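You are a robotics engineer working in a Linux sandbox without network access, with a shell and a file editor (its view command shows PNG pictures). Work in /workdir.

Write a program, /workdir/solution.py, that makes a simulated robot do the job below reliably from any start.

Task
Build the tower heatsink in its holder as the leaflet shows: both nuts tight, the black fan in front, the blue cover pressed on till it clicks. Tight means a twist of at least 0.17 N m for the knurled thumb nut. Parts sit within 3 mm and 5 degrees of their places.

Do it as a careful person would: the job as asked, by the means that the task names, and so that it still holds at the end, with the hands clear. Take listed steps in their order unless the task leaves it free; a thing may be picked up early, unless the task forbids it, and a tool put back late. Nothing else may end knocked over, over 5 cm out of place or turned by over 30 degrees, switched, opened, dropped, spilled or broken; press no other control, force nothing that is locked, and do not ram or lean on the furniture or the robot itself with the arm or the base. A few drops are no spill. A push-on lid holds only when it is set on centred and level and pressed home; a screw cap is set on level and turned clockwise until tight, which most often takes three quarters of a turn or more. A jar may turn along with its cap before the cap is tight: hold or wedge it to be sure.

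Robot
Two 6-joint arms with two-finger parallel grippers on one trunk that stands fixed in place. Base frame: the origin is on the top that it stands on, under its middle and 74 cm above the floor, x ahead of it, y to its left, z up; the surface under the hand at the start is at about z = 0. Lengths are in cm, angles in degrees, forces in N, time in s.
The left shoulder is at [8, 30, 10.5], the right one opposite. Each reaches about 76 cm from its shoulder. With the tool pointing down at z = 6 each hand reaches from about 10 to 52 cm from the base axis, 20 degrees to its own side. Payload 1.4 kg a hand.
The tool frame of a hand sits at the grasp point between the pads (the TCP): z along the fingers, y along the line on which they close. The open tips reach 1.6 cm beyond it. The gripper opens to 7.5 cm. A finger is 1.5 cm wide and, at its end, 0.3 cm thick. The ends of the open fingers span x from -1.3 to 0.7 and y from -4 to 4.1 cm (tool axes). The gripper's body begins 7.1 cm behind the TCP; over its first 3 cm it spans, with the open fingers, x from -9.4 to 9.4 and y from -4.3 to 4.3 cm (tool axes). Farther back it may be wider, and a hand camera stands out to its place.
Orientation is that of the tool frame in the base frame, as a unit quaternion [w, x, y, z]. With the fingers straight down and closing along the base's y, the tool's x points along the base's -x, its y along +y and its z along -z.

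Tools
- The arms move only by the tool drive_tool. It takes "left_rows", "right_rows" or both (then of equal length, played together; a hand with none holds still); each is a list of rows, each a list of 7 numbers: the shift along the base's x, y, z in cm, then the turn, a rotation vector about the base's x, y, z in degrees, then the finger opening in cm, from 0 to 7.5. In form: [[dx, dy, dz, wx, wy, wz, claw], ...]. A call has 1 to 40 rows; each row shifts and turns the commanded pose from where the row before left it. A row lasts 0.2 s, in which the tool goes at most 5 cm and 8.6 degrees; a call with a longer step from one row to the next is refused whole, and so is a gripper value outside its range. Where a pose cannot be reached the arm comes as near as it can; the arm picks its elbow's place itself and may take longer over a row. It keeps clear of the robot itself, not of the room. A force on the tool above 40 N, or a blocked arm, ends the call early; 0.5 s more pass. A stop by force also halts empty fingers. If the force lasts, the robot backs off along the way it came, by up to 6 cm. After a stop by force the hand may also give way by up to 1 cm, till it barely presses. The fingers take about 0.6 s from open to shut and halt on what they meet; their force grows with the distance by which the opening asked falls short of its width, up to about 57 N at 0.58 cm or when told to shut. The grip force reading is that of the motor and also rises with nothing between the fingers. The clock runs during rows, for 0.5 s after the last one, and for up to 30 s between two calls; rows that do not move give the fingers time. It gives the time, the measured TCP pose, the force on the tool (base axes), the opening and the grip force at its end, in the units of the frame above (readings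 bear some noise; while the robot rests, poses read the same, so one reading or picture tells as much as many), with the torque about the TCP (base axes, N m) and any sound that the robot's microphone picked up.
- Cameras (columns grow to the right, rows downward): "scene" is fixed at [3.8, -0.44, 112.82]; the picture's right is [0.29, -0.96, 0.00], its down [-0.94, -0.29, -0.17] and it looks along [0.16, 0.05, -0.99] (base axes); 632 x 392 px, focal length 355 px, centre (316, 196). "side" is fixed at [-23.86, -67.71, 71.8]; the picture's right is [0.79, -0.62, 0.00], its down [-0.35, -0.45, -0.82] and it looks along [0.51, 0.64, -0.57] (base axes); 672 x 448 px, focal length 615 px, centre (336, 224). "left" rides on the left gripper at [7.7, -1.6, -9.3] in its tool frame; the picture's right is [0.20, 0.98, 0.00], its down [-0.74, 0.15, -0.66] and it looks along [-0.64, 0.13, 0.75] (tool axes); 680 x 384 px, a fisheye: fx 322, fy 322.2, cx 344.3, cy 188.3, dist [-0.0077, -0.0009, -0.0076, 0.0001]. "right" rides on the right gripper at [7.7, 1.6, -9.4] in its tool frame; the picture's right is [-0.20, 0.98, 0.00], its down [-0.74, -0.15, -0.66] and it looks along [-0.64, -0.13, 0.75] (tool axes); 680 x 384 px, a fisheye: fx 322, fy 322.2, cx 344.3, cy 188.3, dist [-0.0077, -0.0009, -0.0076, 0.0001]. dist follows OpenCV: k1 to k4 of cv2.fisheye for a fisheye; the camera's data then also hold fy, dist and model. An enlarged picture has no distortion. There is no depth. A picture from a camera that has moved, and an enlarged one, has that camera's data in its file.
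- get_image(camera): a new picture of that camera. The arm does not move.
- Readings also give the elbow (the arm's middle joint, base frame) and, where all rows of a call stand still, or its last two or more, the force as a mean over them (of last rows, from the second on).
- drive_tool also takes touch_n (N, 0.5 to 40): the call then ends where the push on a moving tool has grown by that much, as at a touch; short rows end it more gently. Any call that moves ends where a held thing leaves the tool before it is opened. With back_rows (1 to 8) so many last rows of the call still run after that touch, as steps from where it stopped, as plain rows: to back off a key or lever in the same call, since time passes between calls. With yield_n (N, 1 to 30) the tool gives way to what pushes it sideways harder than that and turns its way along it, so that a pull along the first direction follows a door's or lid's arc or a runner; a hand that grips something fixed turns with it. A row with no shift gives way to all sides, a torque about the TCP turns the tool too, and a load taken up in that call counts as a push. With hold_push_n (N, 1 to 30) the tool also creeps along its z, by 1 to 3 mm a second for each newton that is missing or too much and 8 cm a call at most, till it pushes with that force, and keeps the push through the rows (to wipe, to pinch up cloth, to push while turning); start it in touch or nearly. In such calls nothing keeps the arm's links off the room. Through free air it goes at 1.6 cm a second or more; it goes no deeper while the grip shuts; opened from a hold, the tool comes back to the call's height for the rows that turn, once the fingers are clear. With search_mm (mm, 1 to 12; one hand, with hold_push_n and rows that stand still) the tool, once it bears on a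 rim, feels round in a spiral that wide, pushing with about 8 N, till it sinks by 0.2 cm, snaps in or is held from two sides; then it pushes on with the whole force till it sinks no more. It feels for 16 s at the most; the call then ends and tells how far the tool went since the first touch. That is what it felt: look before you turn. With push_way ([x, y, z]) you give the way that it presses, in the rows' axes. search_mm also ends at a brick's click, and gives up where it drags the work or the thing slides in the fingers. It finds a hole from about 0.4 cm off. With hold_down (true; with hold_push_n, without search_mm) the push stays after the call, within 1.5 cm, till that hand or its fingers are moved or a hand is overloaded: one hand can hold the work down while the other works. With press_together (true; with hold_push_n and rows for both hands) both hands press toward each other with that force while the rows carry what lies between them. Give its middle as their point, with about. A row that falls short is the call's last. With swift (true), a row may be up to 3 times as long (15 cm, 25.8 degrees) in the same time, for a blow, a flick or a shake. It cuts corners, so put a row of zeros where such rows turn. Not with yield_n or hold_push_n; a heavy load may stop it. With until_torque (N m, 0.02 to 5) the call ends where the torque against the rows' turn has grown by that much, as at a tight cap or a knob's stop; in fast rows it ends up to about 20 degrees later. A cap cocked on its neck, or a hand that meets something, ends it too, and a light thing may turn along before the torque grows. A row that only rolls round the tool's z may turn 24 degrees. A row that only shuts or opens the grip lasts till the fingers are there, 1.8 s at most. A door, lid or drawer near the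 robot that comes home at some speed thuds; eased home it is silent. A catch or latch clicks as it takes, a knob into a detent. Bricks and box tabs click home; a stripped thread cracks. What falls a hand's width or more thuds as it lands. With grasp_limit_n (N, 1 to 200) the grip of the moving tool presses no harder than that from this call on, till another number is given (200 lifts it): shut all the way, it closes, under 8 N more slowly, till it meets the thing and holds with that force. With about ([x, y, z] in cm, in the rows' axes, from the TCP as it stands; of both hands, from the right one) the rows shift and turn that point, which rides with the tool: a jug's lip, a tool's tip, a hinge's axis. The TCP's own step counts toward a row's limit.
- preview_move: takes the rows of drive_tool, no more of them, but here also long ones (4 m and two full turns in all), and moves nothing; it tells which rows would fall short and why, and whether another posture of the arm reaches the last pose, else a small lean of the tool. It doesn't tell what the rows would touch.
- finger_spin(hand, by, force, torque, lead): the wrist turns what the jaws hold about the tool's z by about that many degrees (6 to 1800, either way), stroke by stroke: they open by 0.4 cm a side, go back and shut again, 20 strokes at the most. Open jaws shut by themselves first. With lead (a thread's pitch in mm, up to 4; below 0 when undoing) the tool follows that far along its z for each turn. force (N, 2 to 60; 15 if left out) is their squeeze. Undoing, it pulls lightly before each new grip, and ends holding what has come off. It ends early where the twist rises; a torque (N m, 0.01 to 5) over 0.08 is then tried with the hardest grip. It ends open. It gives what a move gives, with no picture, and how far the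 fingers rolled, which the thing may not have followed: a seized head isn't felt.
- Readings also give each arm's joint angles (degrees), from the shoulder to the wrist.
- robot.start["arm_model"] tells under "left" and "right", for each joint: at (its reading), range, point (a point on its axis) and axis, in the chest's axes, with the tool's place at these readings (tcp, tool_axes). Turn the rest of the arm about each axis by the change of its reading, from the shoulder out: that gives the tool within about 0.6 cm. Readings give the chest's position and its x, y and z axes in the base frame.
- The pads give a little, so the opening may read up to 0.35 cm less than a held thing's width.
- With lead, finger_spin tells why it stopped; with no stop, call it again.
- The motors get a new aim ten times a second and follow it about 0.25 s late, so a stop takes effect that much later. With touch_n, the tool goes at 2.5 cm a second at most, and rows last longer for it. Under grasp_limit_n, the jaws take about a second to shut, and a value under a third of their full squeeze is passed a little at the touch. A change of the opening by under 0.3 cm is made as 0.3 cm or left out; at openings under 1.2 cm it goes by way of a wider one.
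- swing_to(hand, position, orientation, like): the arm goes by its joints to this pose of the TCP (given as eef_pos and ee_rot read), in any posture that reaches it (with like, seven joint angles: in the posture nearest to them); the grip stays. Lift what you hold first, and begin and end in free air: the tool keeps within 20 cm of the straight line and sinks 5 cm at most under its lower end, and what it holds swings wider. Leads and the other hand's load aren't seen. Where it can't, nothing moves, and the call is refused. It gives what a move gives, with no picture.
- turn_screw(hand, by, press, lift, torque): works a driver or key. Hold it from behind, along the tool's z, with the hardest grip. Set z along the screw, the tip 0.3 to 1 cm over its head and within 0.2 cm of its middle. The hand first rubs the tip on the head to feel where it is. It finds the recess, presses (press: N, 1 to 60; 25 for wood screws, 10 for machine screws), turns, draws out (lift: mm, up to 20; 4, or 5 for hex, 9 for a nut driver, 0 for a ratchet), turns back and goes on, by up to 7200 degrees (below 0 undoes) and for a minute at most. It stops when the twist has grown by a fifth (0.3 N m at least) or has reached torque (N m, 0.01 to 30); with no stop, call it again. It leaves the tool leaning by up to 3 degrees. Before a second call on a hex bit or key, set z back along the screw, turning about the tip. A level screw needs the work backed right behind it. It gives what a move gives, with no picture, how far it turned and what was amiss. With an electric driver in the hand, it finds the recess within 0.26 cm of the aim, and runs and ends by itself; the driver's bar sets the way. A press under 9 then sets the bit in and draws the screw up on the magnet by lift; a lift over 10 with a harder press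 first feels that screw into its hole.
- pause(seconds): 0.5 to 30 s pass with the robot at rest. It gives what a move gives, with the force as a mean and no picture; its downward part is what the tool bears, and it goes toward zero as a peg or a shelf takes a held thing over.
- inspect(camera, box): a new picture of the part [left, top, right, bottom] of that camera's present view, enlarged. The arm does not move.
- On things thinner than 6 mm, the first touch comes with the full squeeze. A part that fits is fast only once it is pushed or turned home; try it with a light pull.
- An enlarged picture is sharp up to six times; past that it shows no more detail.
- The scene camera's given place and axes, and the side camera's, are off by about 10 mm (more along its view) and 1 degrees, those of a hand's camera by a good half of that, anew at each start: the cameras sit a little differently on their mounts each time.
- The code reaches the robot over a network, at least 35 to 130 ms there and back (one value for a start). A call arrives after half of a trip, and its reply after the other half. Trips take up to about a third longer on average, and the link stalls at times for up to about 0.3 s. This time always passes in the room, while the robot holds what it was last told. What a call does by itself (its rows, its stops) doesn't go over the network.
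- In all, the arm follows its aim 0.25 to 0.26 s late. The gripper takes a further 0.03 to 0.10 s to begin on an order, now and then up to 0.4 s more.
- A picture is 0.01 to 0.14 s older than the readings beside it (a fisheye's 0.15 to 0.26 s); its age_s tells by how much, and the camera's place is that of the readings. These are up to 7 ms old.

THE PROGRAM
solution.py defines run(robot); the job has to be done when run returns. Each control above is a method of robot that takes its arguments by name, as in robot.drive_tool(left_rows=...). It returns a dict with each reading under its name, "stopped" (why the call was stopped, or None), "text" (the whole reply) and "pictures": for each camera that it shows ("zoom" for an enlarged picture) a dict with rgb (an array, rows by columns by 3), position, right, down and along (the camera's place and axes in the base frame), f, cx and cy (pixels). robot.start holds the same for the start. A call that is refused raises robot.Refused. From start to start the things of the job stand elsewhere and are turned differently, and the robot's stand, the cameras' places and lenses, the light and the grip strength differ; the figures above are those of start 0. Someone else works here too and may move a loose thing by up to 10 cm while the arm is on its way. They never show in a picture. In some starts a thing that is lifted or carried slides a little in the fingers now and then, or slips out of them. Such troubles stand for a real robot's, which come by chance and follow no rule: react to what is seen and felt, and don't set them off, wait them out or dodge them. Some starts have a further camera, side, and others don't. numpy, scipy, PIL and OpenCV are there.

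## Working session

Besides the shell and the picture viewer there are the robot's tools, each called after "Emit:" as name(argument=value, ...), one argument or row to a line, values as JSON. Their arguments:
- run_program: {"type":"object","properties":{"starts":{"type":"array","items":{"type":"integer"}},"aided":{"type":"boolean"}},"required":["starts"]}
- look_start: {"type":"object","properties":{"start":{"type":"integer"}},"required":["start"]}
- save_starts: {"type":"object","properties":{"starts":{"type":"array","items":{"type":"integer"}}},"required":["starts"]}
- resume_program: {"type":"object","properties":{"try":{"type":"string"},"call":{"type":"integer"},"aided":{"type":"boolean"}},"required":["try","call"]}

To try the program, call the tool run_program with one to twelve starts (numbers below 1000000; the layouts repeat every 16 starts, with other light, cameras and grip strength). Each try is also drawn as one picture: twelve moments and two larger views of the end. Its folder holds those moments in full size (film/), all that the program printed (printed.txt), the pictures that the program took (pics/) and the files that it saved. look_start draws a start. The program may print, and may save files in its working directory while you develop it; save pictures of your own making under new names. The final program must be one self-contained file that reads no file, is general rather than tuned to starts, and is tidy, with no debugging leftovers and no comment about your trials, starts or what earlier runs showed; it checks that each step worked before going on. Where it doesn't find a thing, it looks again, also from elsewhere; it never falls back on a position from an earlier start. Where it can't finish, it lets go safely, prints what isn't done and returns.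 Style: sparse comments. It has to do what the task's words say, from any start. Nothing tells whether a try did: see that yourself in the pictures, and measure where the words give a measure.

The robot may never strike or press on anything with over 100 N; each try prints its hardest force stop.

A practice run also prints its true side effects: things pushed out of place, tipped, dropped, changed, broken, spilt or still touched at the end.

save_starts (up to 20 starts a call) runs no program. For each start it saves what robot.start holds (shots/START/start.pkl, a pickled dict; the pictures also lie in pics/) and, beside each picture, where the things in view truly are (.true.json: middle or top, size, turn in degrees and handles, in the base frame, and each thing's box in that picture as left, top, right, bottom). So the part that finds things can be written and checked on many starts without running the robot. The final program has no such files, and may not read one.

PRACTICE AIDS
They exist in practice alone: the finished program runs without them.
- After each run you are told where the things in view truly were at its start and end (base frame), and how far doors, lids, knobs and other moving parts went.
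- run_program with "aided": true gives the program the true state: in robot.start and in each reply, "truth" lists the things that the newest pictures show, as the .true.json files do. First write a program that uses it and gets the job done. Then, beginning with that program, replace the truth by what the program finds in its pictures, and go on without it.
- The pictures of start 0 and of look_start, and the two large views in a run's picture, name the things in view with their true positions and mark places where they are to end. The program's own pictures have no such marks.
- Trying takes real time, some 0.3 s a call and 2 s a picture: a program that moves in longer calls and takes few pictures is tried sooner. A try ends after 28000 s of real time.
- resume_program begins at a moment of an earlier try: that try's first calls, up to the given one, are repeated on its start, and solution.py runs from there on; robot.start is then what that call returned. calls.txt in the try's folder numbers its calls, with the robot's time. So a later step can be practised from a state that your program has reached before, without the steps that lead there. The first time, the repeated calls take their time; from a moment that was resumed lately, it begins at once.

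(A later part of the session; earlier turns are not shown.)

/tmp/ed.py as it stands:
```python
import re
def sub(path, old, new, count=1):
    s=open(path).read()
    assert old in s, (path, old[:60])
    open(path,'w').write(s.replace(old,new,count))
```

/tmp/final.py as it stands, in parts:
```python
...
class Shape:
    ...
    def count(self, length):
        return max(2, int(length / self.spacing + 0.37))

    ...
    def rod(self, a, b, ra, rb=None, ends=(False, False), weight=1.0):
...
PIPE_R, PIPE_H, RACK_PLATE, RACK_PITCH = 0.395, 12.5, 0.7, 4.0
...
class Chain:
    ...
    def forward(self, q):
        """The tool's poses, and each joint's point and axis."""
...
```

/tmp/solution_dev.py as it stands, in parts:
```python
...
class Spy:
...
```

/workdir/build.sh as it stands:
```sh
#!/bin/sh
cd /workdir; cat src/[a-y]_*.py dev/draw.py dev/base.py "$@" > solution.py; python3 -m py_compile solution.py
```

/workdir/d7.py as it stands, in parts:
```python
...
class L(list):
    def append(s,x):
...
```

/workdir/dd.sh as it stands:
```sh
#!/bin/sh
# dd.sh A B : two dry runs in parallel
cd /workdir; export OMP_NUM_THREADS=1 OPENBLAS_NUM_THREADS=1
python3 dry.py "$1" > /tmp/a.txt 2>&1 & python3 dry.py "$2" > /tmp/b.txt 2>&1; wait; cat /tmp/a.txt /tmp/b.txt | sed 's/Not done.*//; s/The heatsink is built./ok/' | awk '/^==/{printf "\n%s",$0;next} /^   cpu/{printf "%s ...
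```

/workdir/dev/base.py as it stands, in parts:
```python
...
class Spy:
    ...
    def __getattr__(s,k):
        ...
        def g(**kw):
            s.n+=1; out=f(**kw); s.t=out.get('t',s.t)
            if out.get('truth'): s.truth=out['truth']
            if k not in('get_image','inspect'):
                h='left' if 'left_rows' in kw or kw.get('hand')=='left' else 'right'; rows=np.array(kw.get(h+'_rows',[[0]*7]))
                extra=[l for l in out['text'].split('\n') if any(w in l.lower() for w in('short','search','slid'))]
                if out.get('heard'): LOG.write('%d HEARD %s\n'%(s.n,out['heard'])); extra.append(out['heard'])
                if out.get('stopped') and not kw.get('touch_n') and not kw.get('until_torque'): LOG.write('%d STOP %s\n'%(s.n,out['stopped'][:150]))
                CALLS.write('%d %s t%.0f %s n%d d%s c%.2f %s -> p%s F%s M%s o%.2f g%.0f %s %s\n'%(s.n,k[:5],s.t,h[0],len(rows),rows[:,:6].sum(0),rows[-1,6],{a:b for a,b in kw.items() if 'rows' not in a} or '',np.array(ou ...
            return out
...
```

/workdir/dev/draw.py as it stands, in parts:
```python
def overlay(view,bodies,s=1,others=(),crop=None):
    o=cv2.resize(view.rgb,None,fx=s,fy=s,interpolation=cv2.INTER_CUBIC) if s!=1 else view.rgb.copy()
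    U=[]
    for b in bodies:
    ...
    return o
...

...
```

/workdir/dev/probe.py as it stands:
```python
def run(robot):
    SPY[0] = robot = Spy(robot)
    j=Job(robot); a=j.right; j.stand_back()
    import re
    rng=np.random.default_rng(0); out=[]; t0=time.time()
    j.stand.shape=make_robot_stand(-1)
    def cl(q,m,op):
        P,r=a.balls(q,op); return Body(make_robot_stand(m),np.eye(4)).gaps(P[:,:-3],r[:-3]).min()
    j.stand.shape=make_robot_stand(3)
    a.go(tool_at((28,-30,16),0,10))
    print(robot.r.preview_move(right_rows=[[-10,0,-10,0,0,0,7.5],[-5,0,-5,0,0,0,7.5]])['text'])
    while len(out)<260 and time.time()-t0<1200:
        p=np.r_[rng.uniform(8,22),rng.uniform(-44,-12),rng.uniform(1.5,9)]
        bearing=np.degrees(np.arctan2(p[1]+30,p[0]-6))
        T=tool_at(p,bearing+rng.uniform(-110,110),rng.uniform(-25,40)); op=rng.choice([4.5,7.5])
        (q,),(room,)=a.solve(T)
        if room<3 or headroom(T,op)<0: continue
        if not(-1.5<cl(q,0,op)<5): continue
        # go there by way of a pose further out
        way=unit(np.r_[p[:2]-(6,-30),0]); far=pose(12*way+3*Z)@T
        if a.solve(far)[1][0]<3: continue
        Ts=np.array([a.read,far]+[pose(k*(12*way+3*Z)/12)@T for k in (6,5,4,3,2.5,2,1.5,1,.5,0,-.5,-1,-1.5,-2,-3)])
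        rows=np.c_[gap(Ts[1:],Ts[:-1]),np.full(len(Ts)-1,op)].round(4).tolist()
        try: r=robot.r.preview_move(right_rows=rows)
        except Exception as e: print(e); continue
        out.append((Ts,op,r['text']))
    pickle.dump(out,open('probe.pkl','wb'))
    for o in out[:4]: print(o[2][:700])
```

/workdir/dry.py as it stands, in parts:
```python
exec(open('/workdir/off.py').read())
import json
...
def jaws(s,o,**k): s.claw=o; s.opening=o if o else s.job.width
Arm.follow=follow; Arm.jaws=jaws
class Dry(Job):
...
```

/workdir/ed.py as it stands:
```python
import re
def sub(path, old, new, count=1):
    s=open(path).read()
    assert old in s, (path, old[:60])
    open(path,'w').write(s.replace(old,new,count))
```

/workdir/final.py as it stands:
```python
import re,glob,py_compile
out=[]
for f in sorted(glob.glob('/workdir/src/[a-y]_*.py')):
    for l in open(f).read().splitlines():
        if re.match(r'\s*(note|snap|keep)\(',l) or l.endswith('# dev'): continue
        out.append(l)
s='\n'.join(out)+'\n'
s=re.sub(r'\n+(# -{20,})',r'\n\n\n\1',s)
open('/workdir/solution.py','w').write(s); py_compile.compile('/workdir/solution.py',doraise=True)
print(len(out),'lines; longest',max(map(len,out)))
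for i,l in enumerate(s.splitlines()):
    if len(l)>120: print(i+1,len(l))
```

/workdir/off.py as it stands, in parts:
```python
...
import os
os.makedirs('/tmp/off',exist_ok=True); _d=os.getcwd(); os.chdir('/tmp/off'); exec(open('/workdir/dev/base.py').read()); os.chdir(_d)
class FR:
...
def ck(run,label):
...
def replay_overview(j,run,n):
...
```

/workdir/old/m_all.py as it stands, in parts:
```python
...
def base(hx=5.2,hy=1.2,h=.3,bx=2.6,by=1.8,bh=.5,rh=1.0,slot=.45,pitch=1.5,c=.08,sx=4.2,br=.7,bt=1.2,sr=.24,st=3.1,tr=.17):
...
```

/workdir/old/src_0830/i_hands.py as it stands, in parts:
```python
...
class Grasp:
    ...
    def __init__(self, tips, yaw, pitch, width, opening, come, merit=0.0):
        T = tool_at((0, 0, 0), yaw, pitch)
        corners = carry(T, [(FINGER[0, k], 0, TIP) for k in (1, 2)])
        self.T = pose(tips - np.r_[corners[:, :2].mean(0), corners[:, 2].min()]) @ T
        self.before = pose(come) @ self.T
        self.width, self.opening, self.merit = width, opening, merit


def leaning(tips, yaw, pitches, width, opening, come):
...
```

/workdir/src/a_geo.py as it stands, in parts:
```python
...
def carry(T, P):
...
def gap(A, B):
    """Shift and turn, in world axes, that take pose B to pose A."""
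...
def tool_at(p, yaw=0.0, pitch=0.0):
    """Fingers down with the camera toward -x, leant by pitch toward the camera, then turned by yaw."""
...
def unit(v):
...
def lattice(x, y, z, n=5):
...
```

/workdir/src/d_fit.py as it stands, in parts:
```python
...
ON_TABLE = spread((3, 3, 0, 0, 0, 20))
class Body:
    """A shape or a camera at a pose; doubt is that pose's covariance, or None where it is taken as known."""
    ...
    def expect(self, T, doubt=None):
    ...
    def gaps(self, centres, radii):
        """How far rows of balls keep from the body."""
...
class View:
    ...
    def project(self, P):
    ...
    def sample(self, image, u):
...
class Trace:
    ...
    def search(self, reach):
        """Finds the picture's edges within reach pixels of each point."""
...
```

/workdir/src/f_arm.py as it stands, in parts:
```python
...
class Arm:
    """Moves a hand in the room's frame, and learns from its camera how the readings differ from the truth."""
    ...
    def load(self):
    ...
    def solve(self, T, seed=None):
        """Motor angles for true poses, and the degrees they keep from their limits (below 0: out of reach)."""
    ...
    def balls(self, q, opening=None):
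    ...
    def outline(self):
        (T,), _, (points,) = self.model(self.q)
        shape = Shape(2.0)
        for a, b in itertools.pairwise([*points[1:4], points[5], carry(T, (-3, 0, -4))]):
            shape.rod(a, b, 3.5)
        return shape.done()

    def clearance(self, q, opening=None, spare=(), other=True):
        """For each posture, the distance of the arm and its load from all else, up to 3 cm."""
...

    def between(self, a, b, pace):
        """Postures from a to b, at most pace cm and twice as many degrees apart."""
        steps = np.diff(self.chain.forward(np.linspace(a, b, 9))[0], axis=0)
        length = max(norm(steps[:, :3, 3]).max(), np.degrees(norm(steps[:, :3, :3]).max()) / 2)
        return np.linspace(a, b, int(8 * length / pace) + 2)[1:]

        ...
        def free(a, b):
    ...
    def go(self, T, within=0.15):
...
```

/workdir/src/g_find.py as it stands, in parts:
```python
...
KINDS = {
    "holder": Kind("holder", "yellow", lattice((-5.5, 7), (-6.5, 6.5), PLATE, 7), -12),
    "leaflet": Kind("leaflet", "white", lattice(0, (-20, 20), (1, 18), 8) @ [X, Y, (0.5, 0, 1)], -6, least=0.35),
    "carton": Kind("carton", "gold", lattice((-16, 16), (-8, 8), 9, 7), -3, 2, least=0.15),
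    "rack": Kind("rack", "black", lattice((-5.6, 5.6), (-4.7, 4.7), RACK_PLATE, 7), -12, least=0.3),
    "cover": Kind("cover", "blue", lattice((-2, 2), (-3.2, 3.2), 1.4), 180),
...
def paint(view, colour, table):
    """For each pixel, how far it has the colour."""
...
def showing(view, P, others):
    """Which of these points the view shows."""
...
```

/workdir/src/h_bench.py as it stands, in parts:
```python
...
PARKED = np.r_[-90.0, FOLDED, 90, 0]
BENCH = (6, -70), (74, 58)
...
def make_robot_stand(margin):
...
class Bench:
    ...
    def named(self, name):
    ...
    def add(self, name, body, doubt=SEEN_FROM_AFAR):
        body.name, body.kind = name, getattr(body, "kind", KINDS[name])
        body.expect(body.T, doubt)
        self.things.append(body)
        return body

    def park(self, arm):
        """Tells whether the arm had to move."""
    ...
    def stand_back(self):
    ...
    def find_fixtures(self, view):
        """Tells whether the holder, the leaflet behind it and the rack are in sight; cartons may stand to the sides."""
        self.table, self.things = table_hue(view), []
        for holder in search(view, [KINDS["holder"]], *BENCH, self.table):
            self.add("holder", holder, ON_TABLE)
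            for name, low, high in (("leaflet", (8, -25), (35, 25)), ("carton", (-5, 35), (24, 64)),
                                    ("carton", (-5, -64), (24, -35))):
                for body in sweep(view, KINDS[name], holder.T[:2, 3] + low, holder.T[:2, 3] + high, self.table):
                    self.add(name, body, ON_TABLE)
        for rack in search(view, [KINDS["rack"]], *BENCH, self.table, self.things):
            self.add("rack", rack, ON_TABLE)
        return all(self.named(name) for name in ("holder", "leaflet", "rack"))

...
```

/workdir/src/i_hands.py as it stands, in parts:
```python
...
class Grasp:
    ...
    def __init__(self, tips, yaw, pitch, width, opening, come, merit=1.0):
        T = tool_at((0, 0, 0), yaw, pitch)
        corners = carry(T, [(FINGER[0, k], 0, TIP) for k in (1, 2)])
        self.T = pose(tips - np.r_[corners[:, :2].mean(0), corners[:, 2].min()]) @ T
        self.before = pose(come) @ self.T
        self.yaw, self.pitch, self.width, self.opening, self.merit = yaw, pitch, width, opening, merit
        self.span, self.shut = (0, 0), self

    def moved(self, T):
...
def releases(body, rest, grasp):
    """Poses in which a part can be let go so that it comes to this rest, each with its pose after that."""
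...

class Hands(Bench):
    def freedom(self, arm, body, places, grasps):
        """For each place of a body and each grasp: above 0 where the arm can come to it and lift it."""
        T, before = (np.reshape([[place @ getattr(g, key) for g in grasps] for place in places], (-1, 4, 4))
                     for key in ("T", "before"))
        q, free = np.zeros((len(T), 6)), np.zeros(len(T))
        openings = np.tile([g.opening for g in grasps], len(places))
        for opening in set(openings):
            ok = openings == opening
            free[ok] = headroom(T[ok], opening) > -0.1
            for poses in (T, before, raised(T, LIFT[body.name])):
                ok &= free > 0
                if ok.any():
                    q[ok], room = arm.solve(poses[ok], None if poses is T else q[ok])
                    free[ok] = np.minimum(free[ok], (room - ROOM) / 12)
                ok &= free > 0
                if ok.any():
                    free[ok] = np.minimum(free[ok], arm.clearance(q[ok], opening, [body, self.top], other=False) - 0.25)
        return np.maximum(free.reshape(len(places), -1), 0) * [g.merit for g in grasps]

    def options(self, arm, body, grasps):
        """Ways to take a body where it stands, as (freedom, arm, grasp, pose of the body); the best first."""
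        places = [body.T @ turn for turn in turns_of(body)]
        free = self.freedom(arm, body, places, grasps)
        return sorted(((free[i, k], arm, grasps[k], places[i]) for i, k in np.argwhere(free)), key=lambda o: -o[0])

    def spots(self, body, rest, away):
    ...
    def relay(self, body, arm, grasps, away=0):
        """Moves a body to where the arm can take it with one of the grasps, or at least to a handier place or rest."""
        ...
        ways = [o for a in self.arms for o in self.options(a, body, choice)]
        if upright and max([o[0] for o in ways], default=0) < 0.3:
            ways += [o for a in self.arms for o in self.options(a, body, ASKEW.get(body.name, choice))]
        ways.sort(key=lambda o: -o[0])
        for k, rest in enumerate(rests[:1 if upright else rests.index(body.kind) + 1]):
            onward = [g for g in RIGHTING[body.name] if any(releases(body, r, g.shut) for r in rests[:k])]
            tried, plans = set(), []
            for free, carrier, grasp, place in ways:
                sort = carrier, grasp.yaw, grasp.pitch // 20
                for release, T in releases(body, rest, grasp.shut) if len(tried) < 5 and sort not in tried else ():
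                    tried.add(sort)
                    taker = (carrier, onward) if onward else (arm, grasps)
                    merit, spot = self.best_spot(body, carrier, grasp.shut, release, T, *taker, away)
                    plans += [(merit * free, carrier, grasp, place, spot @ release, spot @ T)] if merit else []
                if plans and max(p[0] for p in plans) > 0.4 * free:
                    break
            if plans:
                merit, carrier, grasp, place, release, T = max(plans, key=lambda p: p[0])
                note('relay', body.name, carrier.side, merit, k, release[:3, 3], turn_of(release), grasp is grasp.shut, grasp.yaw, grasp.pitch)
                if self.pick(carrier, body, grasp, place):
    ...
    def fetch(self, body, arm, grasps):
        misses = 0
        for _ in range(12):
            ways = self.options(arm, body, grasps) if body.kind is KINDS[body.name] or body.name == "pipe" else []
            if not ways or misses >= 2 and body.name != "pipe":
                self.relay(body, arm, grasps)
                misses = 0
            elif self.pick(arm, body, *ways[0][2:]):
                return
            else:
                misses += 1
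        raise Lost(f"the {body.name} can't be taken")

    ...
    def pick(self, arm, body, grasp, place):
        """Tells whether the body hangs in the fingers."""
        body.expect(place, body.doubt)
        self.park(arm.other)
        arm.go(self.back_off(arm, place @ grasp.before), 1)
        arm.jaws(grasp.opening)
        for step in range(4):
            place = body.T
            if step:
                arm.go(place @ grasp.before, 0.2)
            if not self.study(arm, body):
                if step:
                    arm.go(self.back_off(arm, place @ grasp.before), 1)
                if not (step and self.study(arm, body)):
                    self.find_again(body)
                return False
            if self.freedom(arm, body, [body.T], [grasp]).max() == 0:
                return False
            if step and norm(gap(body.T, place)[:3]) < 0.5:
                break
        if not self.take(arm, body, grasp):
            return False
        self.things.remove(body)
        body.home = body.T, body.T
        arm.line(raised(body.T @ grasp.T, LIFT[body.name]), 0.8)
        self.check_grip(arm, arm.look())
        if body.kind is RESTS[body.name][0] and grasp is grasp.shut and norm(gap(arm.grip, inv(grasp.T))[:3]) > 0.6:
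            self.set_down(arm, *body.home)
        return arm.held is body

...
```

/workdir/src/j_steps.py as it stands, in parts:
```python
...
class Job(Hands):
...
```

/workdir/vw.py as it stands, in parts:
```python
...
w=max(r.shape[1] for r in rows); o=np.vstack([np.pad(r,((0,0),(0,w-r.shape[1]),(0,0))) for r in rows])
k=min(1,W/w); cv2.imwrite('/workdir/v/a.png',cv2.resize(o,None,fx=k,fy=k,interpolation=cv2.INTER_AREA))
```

```bash
cd /workdir; python3 - <<'E'
import pickle,numpy as np,re
D=pickle.load(open('/workdir/runs/051_start0/probe.pkl','rb'))
out=[]
for Ts,op,t in D:
    m=re.search(r'\(row (\d+): (.*?); short by ([\d.]+) cm',t)
    if m and int(m[1])>=4 and 'body' in m[2]:
        k=int(m[1]); out.append((Ts[k-2].round(4).tolist(),Ts[min(k+1,len(Ts)-1)].round(4).tolist(),float(op)))
open('/workdir/dev/probe.py','w').write('S=%r\n'%out[:60]+'''
def run(robot):
    import re,collections
    SPY[0] = robot = Spy(robot)
    j=Job(robot); a=j.right; j.stand_back()
    for where in (None,tool_at((35,-8,14),30,30)):
        if where is not None: a.go(where)
        C=collections.Counter(); t0=time.time()
        for good,bad,op in S:
            for lab,T in (('good',good),('bad',bad)):
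                t=robot.r.preview_move(right_rows=[[*gap(np.array(T),a.read).round(3).tolist(),op]])['text']
                C[lab,re.sub(r'-?[\\d.]+','N',t)]+=1
        print(time.time()-t0,SPY[0].t)
        for k,v in sorted(C.items()): print(v,k)
''')
E
./build.sh dev/probe.py
```

```text
(no output)
```

Emit:
run_program(
  starts=[0],
  aided=true,
)

```text
start 0: the program ran to its end; ended at 41 s after 246 calls; force stops 0; side effects: none; picture: runs/052_start0/film.png
truly, at the start (base frame, cm): copper base block middle [20.2, 19.7, 1.6], turned 83.0 degrees; looped heat pipe middle [35.6, 23.5, 7.0], turned -90.0 degrees; looped heat pipe middle [39.4, 23.5, 7.0], turned -90.0 degrees; looped heat pipe middle [43.4, 23.5, 7.0], turned -90.0 degrees; clamp bar middle [57.2, 28.4, 0.9], turned -167.0 degrees; fin pack middle [25.2, -30.9, 1.0], turned 106.0 degrees; fin pack middle [8.5, -11.4, 1.0], turned 6.0 degrees; fin pack middle [53.1, -31.6, 1.0], turned -105.0 degrees; fin pack middle [21.5, -17.6, 1.0], turned -111.0 degrees; slide-on fan middle [37.9, -19.7, 4.2], turned 29.0 degrees; slide-on fan middle [38.3, -33.8, 4.2], turned -71.0 degrees; knurled thumb nut middle [14.6, 1.5, 0.7], turned 15.0 degrees; knurled thumb nut middle [24.0, 6.4, 0.7], turned -154.0 degrees; top cover middle [38.4, 11.3, 0.7], turned -107.0 degrees; carton middle [43.0, 48.5, 4.5], turned 0.0 degrees; carton middle [43.0, -54.5, 4.5], turned 0.0 degrees
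truly, at the end (base frame, cm): copper base block middle [20.2, 19.7, 1.6], turned 83.0 degrees; looped heat pipe middle [35.6, 23.5, 7.0], turned -90.0 degrees; looped heat pipe middle [39.4, 23.5, 7.0], turned -90.0 degrees; looped heat pipe middle [43.4, 23.5, 7.0], turned -90.0 degrees; clamp bar middle [57.2, 28.4, 0.9], turned -167.0 degrees; fin pack middle [25.2, -30.9, 1.0], turned 106.0 degrees; fin pack middle [8.5, -11.4, 1.0], turned 6.0 degrees; fin pack middle [53.1, -31.6, 1.0], turned -105.0 degrees; fin pack middle [21.5, -17.6, 1.0], turned -111.0 degrees; slide-on fan middle [37.9, -19.7, 4.2], turned 29.0 degrees; slide-on fan middle [38.3, -33.8, 4.2], turned -71.0 degrees; knurled thumb nut middle [14.6, 1.5, 0.7], turned 15.0 degrees; knurled thumb nut middle [24.0, 6.4, 0.7], turned -154.0 degrees; top cover middle [38.4, 11.3, 0.7], turned -107.0 degrees; tower heatsink leaflet middle [58.0, -3.2, 13.3], turned -90.0 degrees; carton middle [43.0, 48.5, 4.5], turned 0.0 degrees
14.491039037704468 11.9
3 ('bad', 'right hand would fall short: row N (row N: joint N at its end (N is at the shoulder); short by N cm and N degrees; no clear posture reaches the last pose from here; it does with the tool turned by [N, N, N] degrees about the base axes)')
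6 ('bad', "right hand would fall short: row N (row N: the arm would meet the robot's body; short by N cm and N degrees; no clear posture reaches the last pose from here)")
51 ('bad', "right hand would fall short: row N (row N: the arm would meet the robot's body; short by N cm and N degrees; no clear posture reaches the last pose from here; it does with the tool turned by [N, N, N] degrees about the base axes)")
23 ('good', 'every row is in reach')
3 ('good', 'right hand would fall short: row N (row N: joint N at its end (N is at the shoulder); short by N cm and N degrees; another posture of the arm reaches the last pose)')
34 ('good', "right hand would fall short: row N (row N: the arm would meet the robot's body; short by N cm and N degrees; another posture of the arm reaches the last pose)")
11.609448671340942 29.7
1 ('bad', 'right hand would fall short: row N (row N: joint N at its end (N is at the shoulder); short by N cm and N degrees; no clear posture reaches the last pose from here; it does with the tool turned by [N, N, N] degrees about the base axes)')
4 ('bad', "right hand would fall short: row N (row N: the arm would meet the robot's body; short by N cm and N degrees; no clear posture reaches the last pose from here)")
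55 ('bad', "right hand would fall short: row N (row N: the arm would meet the robot's body; short by N cm and N degrees; no clear posture reaches the last pose from here; it does with the tool turned by [N, N, N] degrees about the base axes)")
50 ('good', 'every row is in reach')
1 ('good', 'right hand would fall short: row N (row N: joint N at its end (N is at the shoulder); short by N cm and N degrees; another posture of the arm reaches the last pose)')
9 ('good', "right hand would fall short: row N (row N: the arm would meet the robot's body; short by N cm and N degrees; another posture of the arm reaches the last pose)")
```

```bash
cd /workdir; cat > /tmp/e.py <<'E'
exec(open('/workdir/ed.py').read())
sub('src/f_arm.py','''            shape.rod(a, b, 3.5)
''','''            shape.rod(a, b, 3.5)
        along = unit(points[3] - points[2])
        shape.rod(points[2] - 4 * along, points[2] + 9 * along, 6)
''')
sub('src/f_arm.py','''    def between(self, a, b, pace):''','''    def allows(self, q, opening):
        """Asks the robot whether it would go to a posture; it refuses those that come too near to itself."""
        row = [*gap(self.chain.forward(q)[0][0], self.read).round(3).tolist(), float(opening)]
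        return "no clear posture" not in self.robot.preview_move(**{self.side + "_rows": [row]})["text"]

    def between(self, a, b, pace):''')
sub('src/i_hands.py','''                if ok.any():
                    free[ok] = np.minimum(free[ok], arm.clearance(q[ok], opening, [body, self.top], other=False) - 0.25)
''','''                if ok.any():
                    clear = arm.clearance(q[ok], opening, [body, self.top, self.stand], other=False) - 0.25
                    near = self.from_stand(arm, q[ok], opening)
                    free[ok] = np.min([free[ok], clear, np.maximum(near - 0.25, 0.05 * (near + 2.4))], 0)
''')
sub('src/i_hands.py','''class Hands(Bench):
''','''class Hands(Bench):
    def from_stand(self, arm, q, opening):
        P, radii = arm.balls(q, opening)
        return self.stand.gaps(P[:, :-2], radii[:-2]).min(1)

    def allowed(self, arm, grasp, place):
        q = arm.solve([place @ grasp.T, place @ grasp.before])[0]
        return all(arm.allows(posture, grasp.opening) for posture in q[self.from_stand(arm, q, grasp.opening) < 1.3])

''')
sub('src/i_hands.py','''        return sorted(((free[i, k], arm, grasps[k], places[i]) for i, k in np.argwhere(free)), key=lambda o: -o[0])
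''','''        ways = sorted(((free[i, k], arm, grasps[k], places[i]) for i, k in np.argwhere(free)), key=lambda o: -o[0])
        return list(itertools.dropwhile(lambda way: not self.allowed(*way[1:]), ways))
''')
sub('dev/base.py',"if k not in('get_image','inspect'):","if k not in('get_image','inspect','preview_move'):")
sub('dry.py',"Arm.follow=follow; Arm.jaws=jaws","""def allows(s,q,o):
    P,r=s.balls(q,o); g=s.job.stand.gaps(P[:,:-2],r[:-2])[0]; g[-7]+=1.6
    return g.min()>-0.3
Arm.follow=follow; Arm.jaws=jaws; Arm.allows=allows""")
E
python3 /tmp/e.py; cat > /tmp/x2.py <<'E'
exec(open('/workdir/off.py').read())
ims=[]
for run in ('048_start31','048_start27','048_start28','048_start29','048_start30','046_start19'):
    j=ck(run,'step00'); j.scene_fix=np.eye(4)
    for a in j.arms: a.q=PARKED; a.errors[:]=0
    j.stand.T=np.eye(4)
    v=replay_overview(j,run,7)
    im=v.rgb[380::2,::2].copy()
    x,y=np.meshgrid(80-.11*(380+2*np.arange(im.shape[0])),64-.22*np.arange(im.shape[1]),indexing='ij')
    m=~showing(v,np.c_[x.ravel(),y.ravel(),0*x.ravel()],[]).reshape(x.shape)
    im[m]=im[m]*.5+[120,0,0]; ims.append(im)
cv2.imwrite('/workdir/v/a.png',np.vstack([np.hstack(ims[k:k+2]) for k in (0,2,4)])[...,::-1])
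E
python3 /tmp/x2.py
```

```text
(no output)
```

View /workdir/v/a.png

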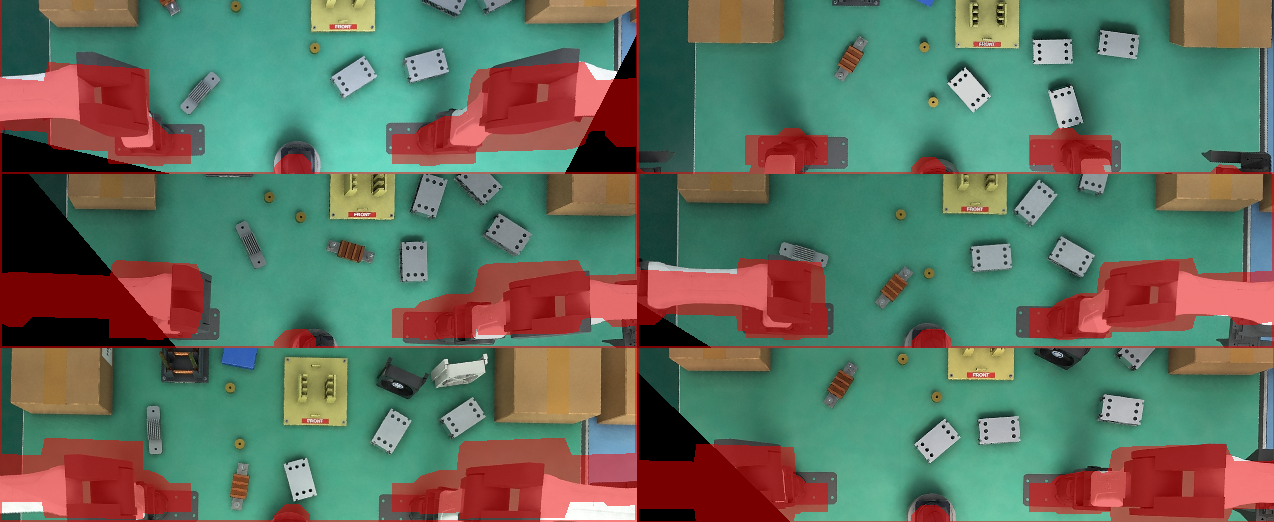

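```bash
cd /workdir; cat > /tmp/e.py <<'E'
exec(open('/workdir/ed.py').read())
sub('src/i_hands.py','''        ways = sorted(((free[i, k], arm, grasps[k], places[i]) for i, k in np.argwhere(free)), key=lambda o: -o[0])
        return list(itertools.dropwhile(lambda way: not self.allowed(*way[1:]), ways))
''','''        return sorted(((free[i, k], arm, grasps[k], places[i]) for i, k in np.argwhere(free)), key=lambda o: -o[0])
''')
sub('src/i_hands.py','''                for release, T in releases(body, rest, grasp.shut) if len(tried) < 5 and sort not in tried else ():
''','''                if len(tried) >= 5 or sort in tried or not self.allowed(carrier, grasp, place):
                    continue
                for release, T in releases(body, rest, grasp.shut):
''')
sub('src/i_hands.py','''            if not ways or misses >= 2 and body.name != "pipe":
''','''            way = next((way for way in ways if self.allowed(*way[1:])), None)
            if not way or misses >= 2 and body.name != "pipe":
''')
sub('src/i_hands.py',"self.pick(arm, body, *ways[0][2:])","self.pick(arm, body, *way[2:])")
E
python3 /tmp/e.py; cat > /tmp/x7.py <<'E'
exec(open('/workdir/off.py').read())
for run in sys.argv[1:]:
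    try:
        j=ck(run,'step00')
    except Exception as e: print(run,'skip'); continue
    j.scene_fix=np.eye(4); j.things=[]; j.built=[]; j.walls=[j.top]; j.stand=Body(make_robot_stand(3),np.eye(4))
    for a in j.arms: a.q=PARKED; a.errors[:]=0
    try: v=replay_overview(j,run,7)
    except Exception as e: print(run,'skip'); continue
    j.find_fixtures(v); th=[b for b in j.things if b.name!='rack']; t=time.time()
    R=search(v,[KINDS['rack']],*BENCH,j.table,th,3)
    P=lattice((-4,4),(-1.5,1.5),1.4,3)
    print(run,'%.0fs'%(time.time()-t),*['%s %.2f cu %.2f |'%(b.T[:2,3]-j.named('holder')[0].T[:2,3],b.score,v.sample(paint(v,'copper',j.table),v.project(carry(b.T,P))).mean()) for b in R],flush=True)
E
export OMP_NUM_THREADS=1; python3 /tmp/x7.py $(cd runs; ls -d 048_* 046_* 041_*) > /tmp/a.txt 2>&1 & python3 /tmp/x7.py $(cd runs; ls -d 044_* 042_*) > /tmp/b.txt 2>&1; wait; cat /tmp/a.txt /tmp/b.txt
```

```text
041_start10 2s [ 7.39 28.97] 0.57 cu 0.45 |
041_start11 2s [ 7.68 29.01] 0.58 cu 0.83 |
041_start12 2s [ 6.79 28.7 ] 0.66 cu 0.78 | [-19.08 -64.14] 0.31 cu 0.00 |
041_start13 2s [ 7.19 29.21] 0.57 cu 1.00 |
041_start8 2s [ 8.34 29.2 ] 0.52 cu 1.00 |
041_start9 2s [ 7.75 29.24] 0.55 cu 1.00 |
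046_start19 2s [ 8.38 29.44] 0.57 cu 1.00 |
046_start20 2s [ 8.18 28.72] 0.62 cu 0.91 |
046_start22 2s [ 7.63 29.71] 0.58 cu 0.47 |
046_start24 2s [ 7.43 28.8 ] 0.65 cu 1.00 |
046_start25 2s [ 7.46 28.94] 0.59 cu 1.00 |
046_start26 2s [ 7.19 29.38] 0.59 cu 1.00 |
048_start27 2s [ 7.73 28.75] 0.66 cu 1.00 |
048_start28 2s [ 7.82 29.04] 0.62 cu 0.94 |
048_start29 2s [ 8.04 28.87] 0.54 cu 1.00 |
048_start30 1s [ 7.85 28.58] 0.66 cu 0.90 |
048_start31 2s [ 7.3  28.99] 0.64 cu 1.00 |
048_start32 2s [ 7.36 29.17] 0.59 cu 1.00 |
042_start0 1s [ 7.54 29.16] 0.58 cu 1.00 |
042_start14 2s [ 7.83 28.92] 0.59 cu 1.00 |
042_start15 2s [ 7.76 28.31] 0.59 cu 1.00 | [-32.52  35.78] 0.46 cu 0.00 |
042_start3 2s [ 7.6  28.46] 0.59 cu 1.00 |
042_start4 2s [ 7.44 29.27] 0.57 cu 1.00 |
042_start7 2s [ 7.66 28.69] 0.70 cu 1.00 |
044_start16 1s [ 7.74 29.09] 0.58 cu 1.00 |
044_start17 2s [ 7.04 29.13] 0.59 cu 0.73 |
044_start18 2s [ 7.07 28.95] 0.58 cu 0.97 |
044_start21 2s [ 7.61 29.12] 0.63 cu 0.67 | [13.19 -5.84] 0.41 cu 0.00 |
044_start22 2s [ 7.63 29.71] 0.58 cu 0.47 |
044_start23 2s [ 7.31 29.34] 0.48 cu 1.00 |
```

```bash
cd /workdir; cat > /tmp/e.py <<'E'
exec(open('/workdir/ed.py').read())
sub('src/h_bench.py','''        for rack in search(view, [KINDS["rack"]], *BENCH, self.table, self.things):
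            self.add("rack", rack, ON_TABLE)
''','''        racks = search(view, [KINDS["rack"]], *BENCH, self.table, self.things, 3)
        for rack in racks:
            pipes = carry(rack.T, lattice((-RACK_PITCH, RACK_PITCH), (-1.5, 1.5), RACK_PLATE + 2 * PIPE_R, 3))
            rack.score += view.sample(paint(view, "copper", self.table), view.project(pipes)).mean()
        if racks:
            self.add("rack", max(racks, key=lambda b: b.score), ON_TABLE)
''')
E
python3 /tmp/e.py; ./dd.sh "[11,7,15,100,101]" "[1,2,13,102,103]" | grep -v "rrt\|fan f2/line/lower 0.15"
```

```text
== 11 ok   cpu 43 rows 3354 relays ['bar', 'pack', 'white', 'black', 'cover'] spans [52, 56]
     TIGHT pack f2/travel/swing -0.18 [('wall', -0.18, -29)]
== 7 ok   cpu 43 rows 3311 relays ['bar', 'pack', 'pack', 'white', 'black'] spans [54, 56]
== 15 ok   cpu 42 rows 3114 relays ['base', 'white', 'black'] spans [52, 56]
     TIGHT bar f2/travel/swing -0.65 [('wall', -0.65, -9)]
     TIGHT bar f2/line/take -0.63 [('wall', -0.63, -9)]
     TIGHT bar f2/line/pick -0.63 [('wall', -0.63, -9)]
     TIGHT bar f2/travel/swing -0.37 [('wall', -0.37, -65)]
== 100 ok   cpu 39 rows 3019 relays ['bar', 'white'] spans [56, 56]
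     TIGHT nut f2/line/let_go 0.14 [('pipe', 0.14, -248)]
== 101 ok   cpu 46 rows 3055 relays ['bar', 'white', 'black'] spans [54, 40]
     TIGHT base f2/line/take -0.18 [('base', 0.11, -208), ('wall', -0.18, -9)]
     TIGHT base f2/line/pick -0.18 [('wall', -0.18, -9)]
     TIGHT pack f2/travel/swing -0.18 [('wall', -0.18, -120)]
     TIGHT pack f2/line/take -0.18 [('wall', -0.18, -120)]
== 1 ok   cpu 47 rows 3254 relays ['base', 'bar', 'black', 'pack', 'white'] spans [52, 56]
     TIGHT pack f2/travel/swing -0.90 [('wall', -0.9, -9)]
     TIGHT pack f2/line/take -0.90 [('wall', -0.9, -9)]
     TIGHT pack f2/line/pick -0.90 [('wall', -0.9, -9)]
     TIGHT pack f2/travel/swing -0.62 [('wall', -0.62, -85)]
== 2 ok   cpu 45 rows 3476 relays ['bar', 'pack', 'pack', 'white', 'cover'] spans [68, 68]
== 13 ok   cpu 42 rows 3233 relays ['bar', 'white', 'black', 'cover'] spans [54, 56]
     TIGHT pack f2/travel/swing -0.25 [('wall', -0.25, -122)]
     TIGHT pack f2/line/take -0.25 [('wall', -0.25, -122)]
== 102 ok   cpu 52 rows 3280 relays ['bar', 'nut', 'pack', 'white', 'black'] spans [52, 56]
== 103 ok   cpu 41 rows 3053 relays ['pack', 'white', 'black'] spans [54, 56]
```

```bash
cd /workdir; cat > /tmp/e.py <<'E'
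exec(open('/workdir/ed.py').read())
sub('src/h_bench.py','''        body.name, body.kind = name, getattr(body, "kind", KINDS[name])
''','''        body.name, body.kind, body.tried = name, getattr(body, "kind", KINDS[name]), []
''')
sub('src/i_hands.py','''        free = self.freedom(arm, body, places, grasps)
        return sorted(''','''        free = self.freedom(arm, body, places, grasps) * [0.6 ** body.tried.count((arm, g.sort)) for g in grasps]
        return sorted(''')
sub('src/i_hands.py','''        self.span, self.shut = (0, 0), self
''','''        self.span, self.shut, self.sort = (0, 0), self, (yaw, pitch // 20)
''')
sub('src/i_hands.py','''                sort = carrier, grasp.yaw, grasp.pitch // 20
                if len(tried) >= 5 or sort in tried or not self.allowed(carrier, grasp, place):
''','''                if len(tried) >= 5 or (carrier, grasp.sort) in tried or not self.allowed(carrier, grasp, place):
''')
sub('src/i_hands.py','''                    tried.add(sort)
''','''                    tried.add((carrier, grasp.sort))
''')
sub('src/i_hands.py','''        misses = 0
        for _ in range(12):''','''        for _ in range(12):''')
sub('src/i_hands.py','''            if not way or misses >= 2 and body.name != "pipe":
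                self.relay(body, arm, grasps)
                misses = 0
            elif self.pick(arm, body, *way[2:]):
                return
            else:
                misses += 1
''','''            if not way or len(body.tried) % 4 >= 2 and body.name != "pipe":
                self.relay(body, arm, grasps)
            elif self.pick(arm, body, *way[2:]):
                return
''')
sub('src/i_hands.py','''        body.expect(place, body.doubt)
        self.park(arm.other)
''','''        body.expect(place, body.doubt)
        body.tried.append((arm, grasp.sort))
        self.park(arm.other)
''')
sub('src/i_hands.py','''        self.yaw, self.pitch, self.width, self.opening, self.merit = yaw, pitch, width, opening, merit
''','''        self.width, self.opening, self.merit = width, opening, merit
        self.yaw, self.pitch = yaw, pitch  # dev
''')
E
python3 /tmp/e.py; grep -n "\.yaw\b\|\.pitch" src/*.py | grep -v "note(" ; sed -n '/def relay/,/def set_down/p' src/i_hands.py
```

```text
src/i_hands.py:21:        self.yaw, self.pitch = yaw, pitch  # dev
    def relay(self, body, arm, grasps, away=0):
        """Moves a body to where the arm can take it with one of the grasps, or at least to a handier place or rest."""
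        rests, upright = RESTS[body.name], body.kind is KINDS[body.name]
        choice = CARRYING.get(body.name, grasps) if upright else RIGHTING[body.name]
        ways = [o for a in self.arms for o in self.options(a, body, choice)]
        if upright and max([o[0] for o in ways], default=0) < 0.3:
            ways += [o for a in self.arms for o in self.options(a, body, ASKEW.get(body.name, choice))]
        ways.sort(key=lambda o: -o[0])
        for k, rest in enumerate(rests[:1 if upright else rests.index(body.kind) + 1]):
            onward = [g for g in RIGHTING[body.name] if any(releases(body, r, g.shut) for r in rests[:k])]
            tried, plans = set(), []
            for free, carrier, grasp, place in ways:
                if len(tried) >= 5 or (carrier, grasp.sort) in tried or not self.allowed(carrier, grasp, place):
                    continue
                for release, T in releases(body, rest, grasp.shut):
                    tried.add((carrier, grasp.sort))
                    taker = (carrier, onward) if onward else (arm, grasps)
                    merit, spot = self.best_spot(body, carrier, grasp.shut, release, T, *taker, away)
                    plans += [(merit * free, carrier, grasp, place, spot @ release, spot @ T)] if merit else []
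                if plans and max(p[0] for p in plans) > 0.4 * free:
                    break
            if plans:
                merit, carrier, grasp, place, release, T = max(plans, key=lambda p: p[0])
                note('relay', body.name, carrier.side, merit, k, release[:3, 3], turn_of(release), grasp is grasp.shut, grasp.yaw, grasp.pitch)
                if self.pick(carrier, body, grasp, place):
                    body.kind, body.home = rest, (release, T)
                    self.set_down(carrier, release, T)
                    if not upright:
                        self.examine(body)
                return
        raise Trouble(f"no hand can take the {body.name}")

    def set_down(self, arm, release, T):
```

```bash
cd /workdir; ./dd.sh "[11]" "[15]" | grep -v "rrt\|fan f2/line/lower 0.15"; python3 final.py; python3 lint.py; ./build.sh dev/t.py; cat dev/t.py
```

```text
== 11 ok   cpu 45 rows 3354 relays ['bar', 'pack', 'white', 'black', 'cover'] spans [52, 56]
     TIGHT pack f2/travel/swing -0.18 [('wall', -0.18, -29)]
== 15 ok   cpu 43 rows 3114 relays ['base', 'white', 'black'] spans [52, 56]
     TIGHT bar f2/travel/swing -0.65 [('wall', -0.65, -9)]
     TIGHT bar f2/line/take -0.63 [('wall', -0.63, -9)]
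     TIGHT bar f2/line/pick -0.63 [('wall', -0.63, -9)]
     TIGHT bar f2/travel/swing -0.37 [('wall', -0.37, -65)]
2238 lines; longest 120
unused def run
undefined set()
```

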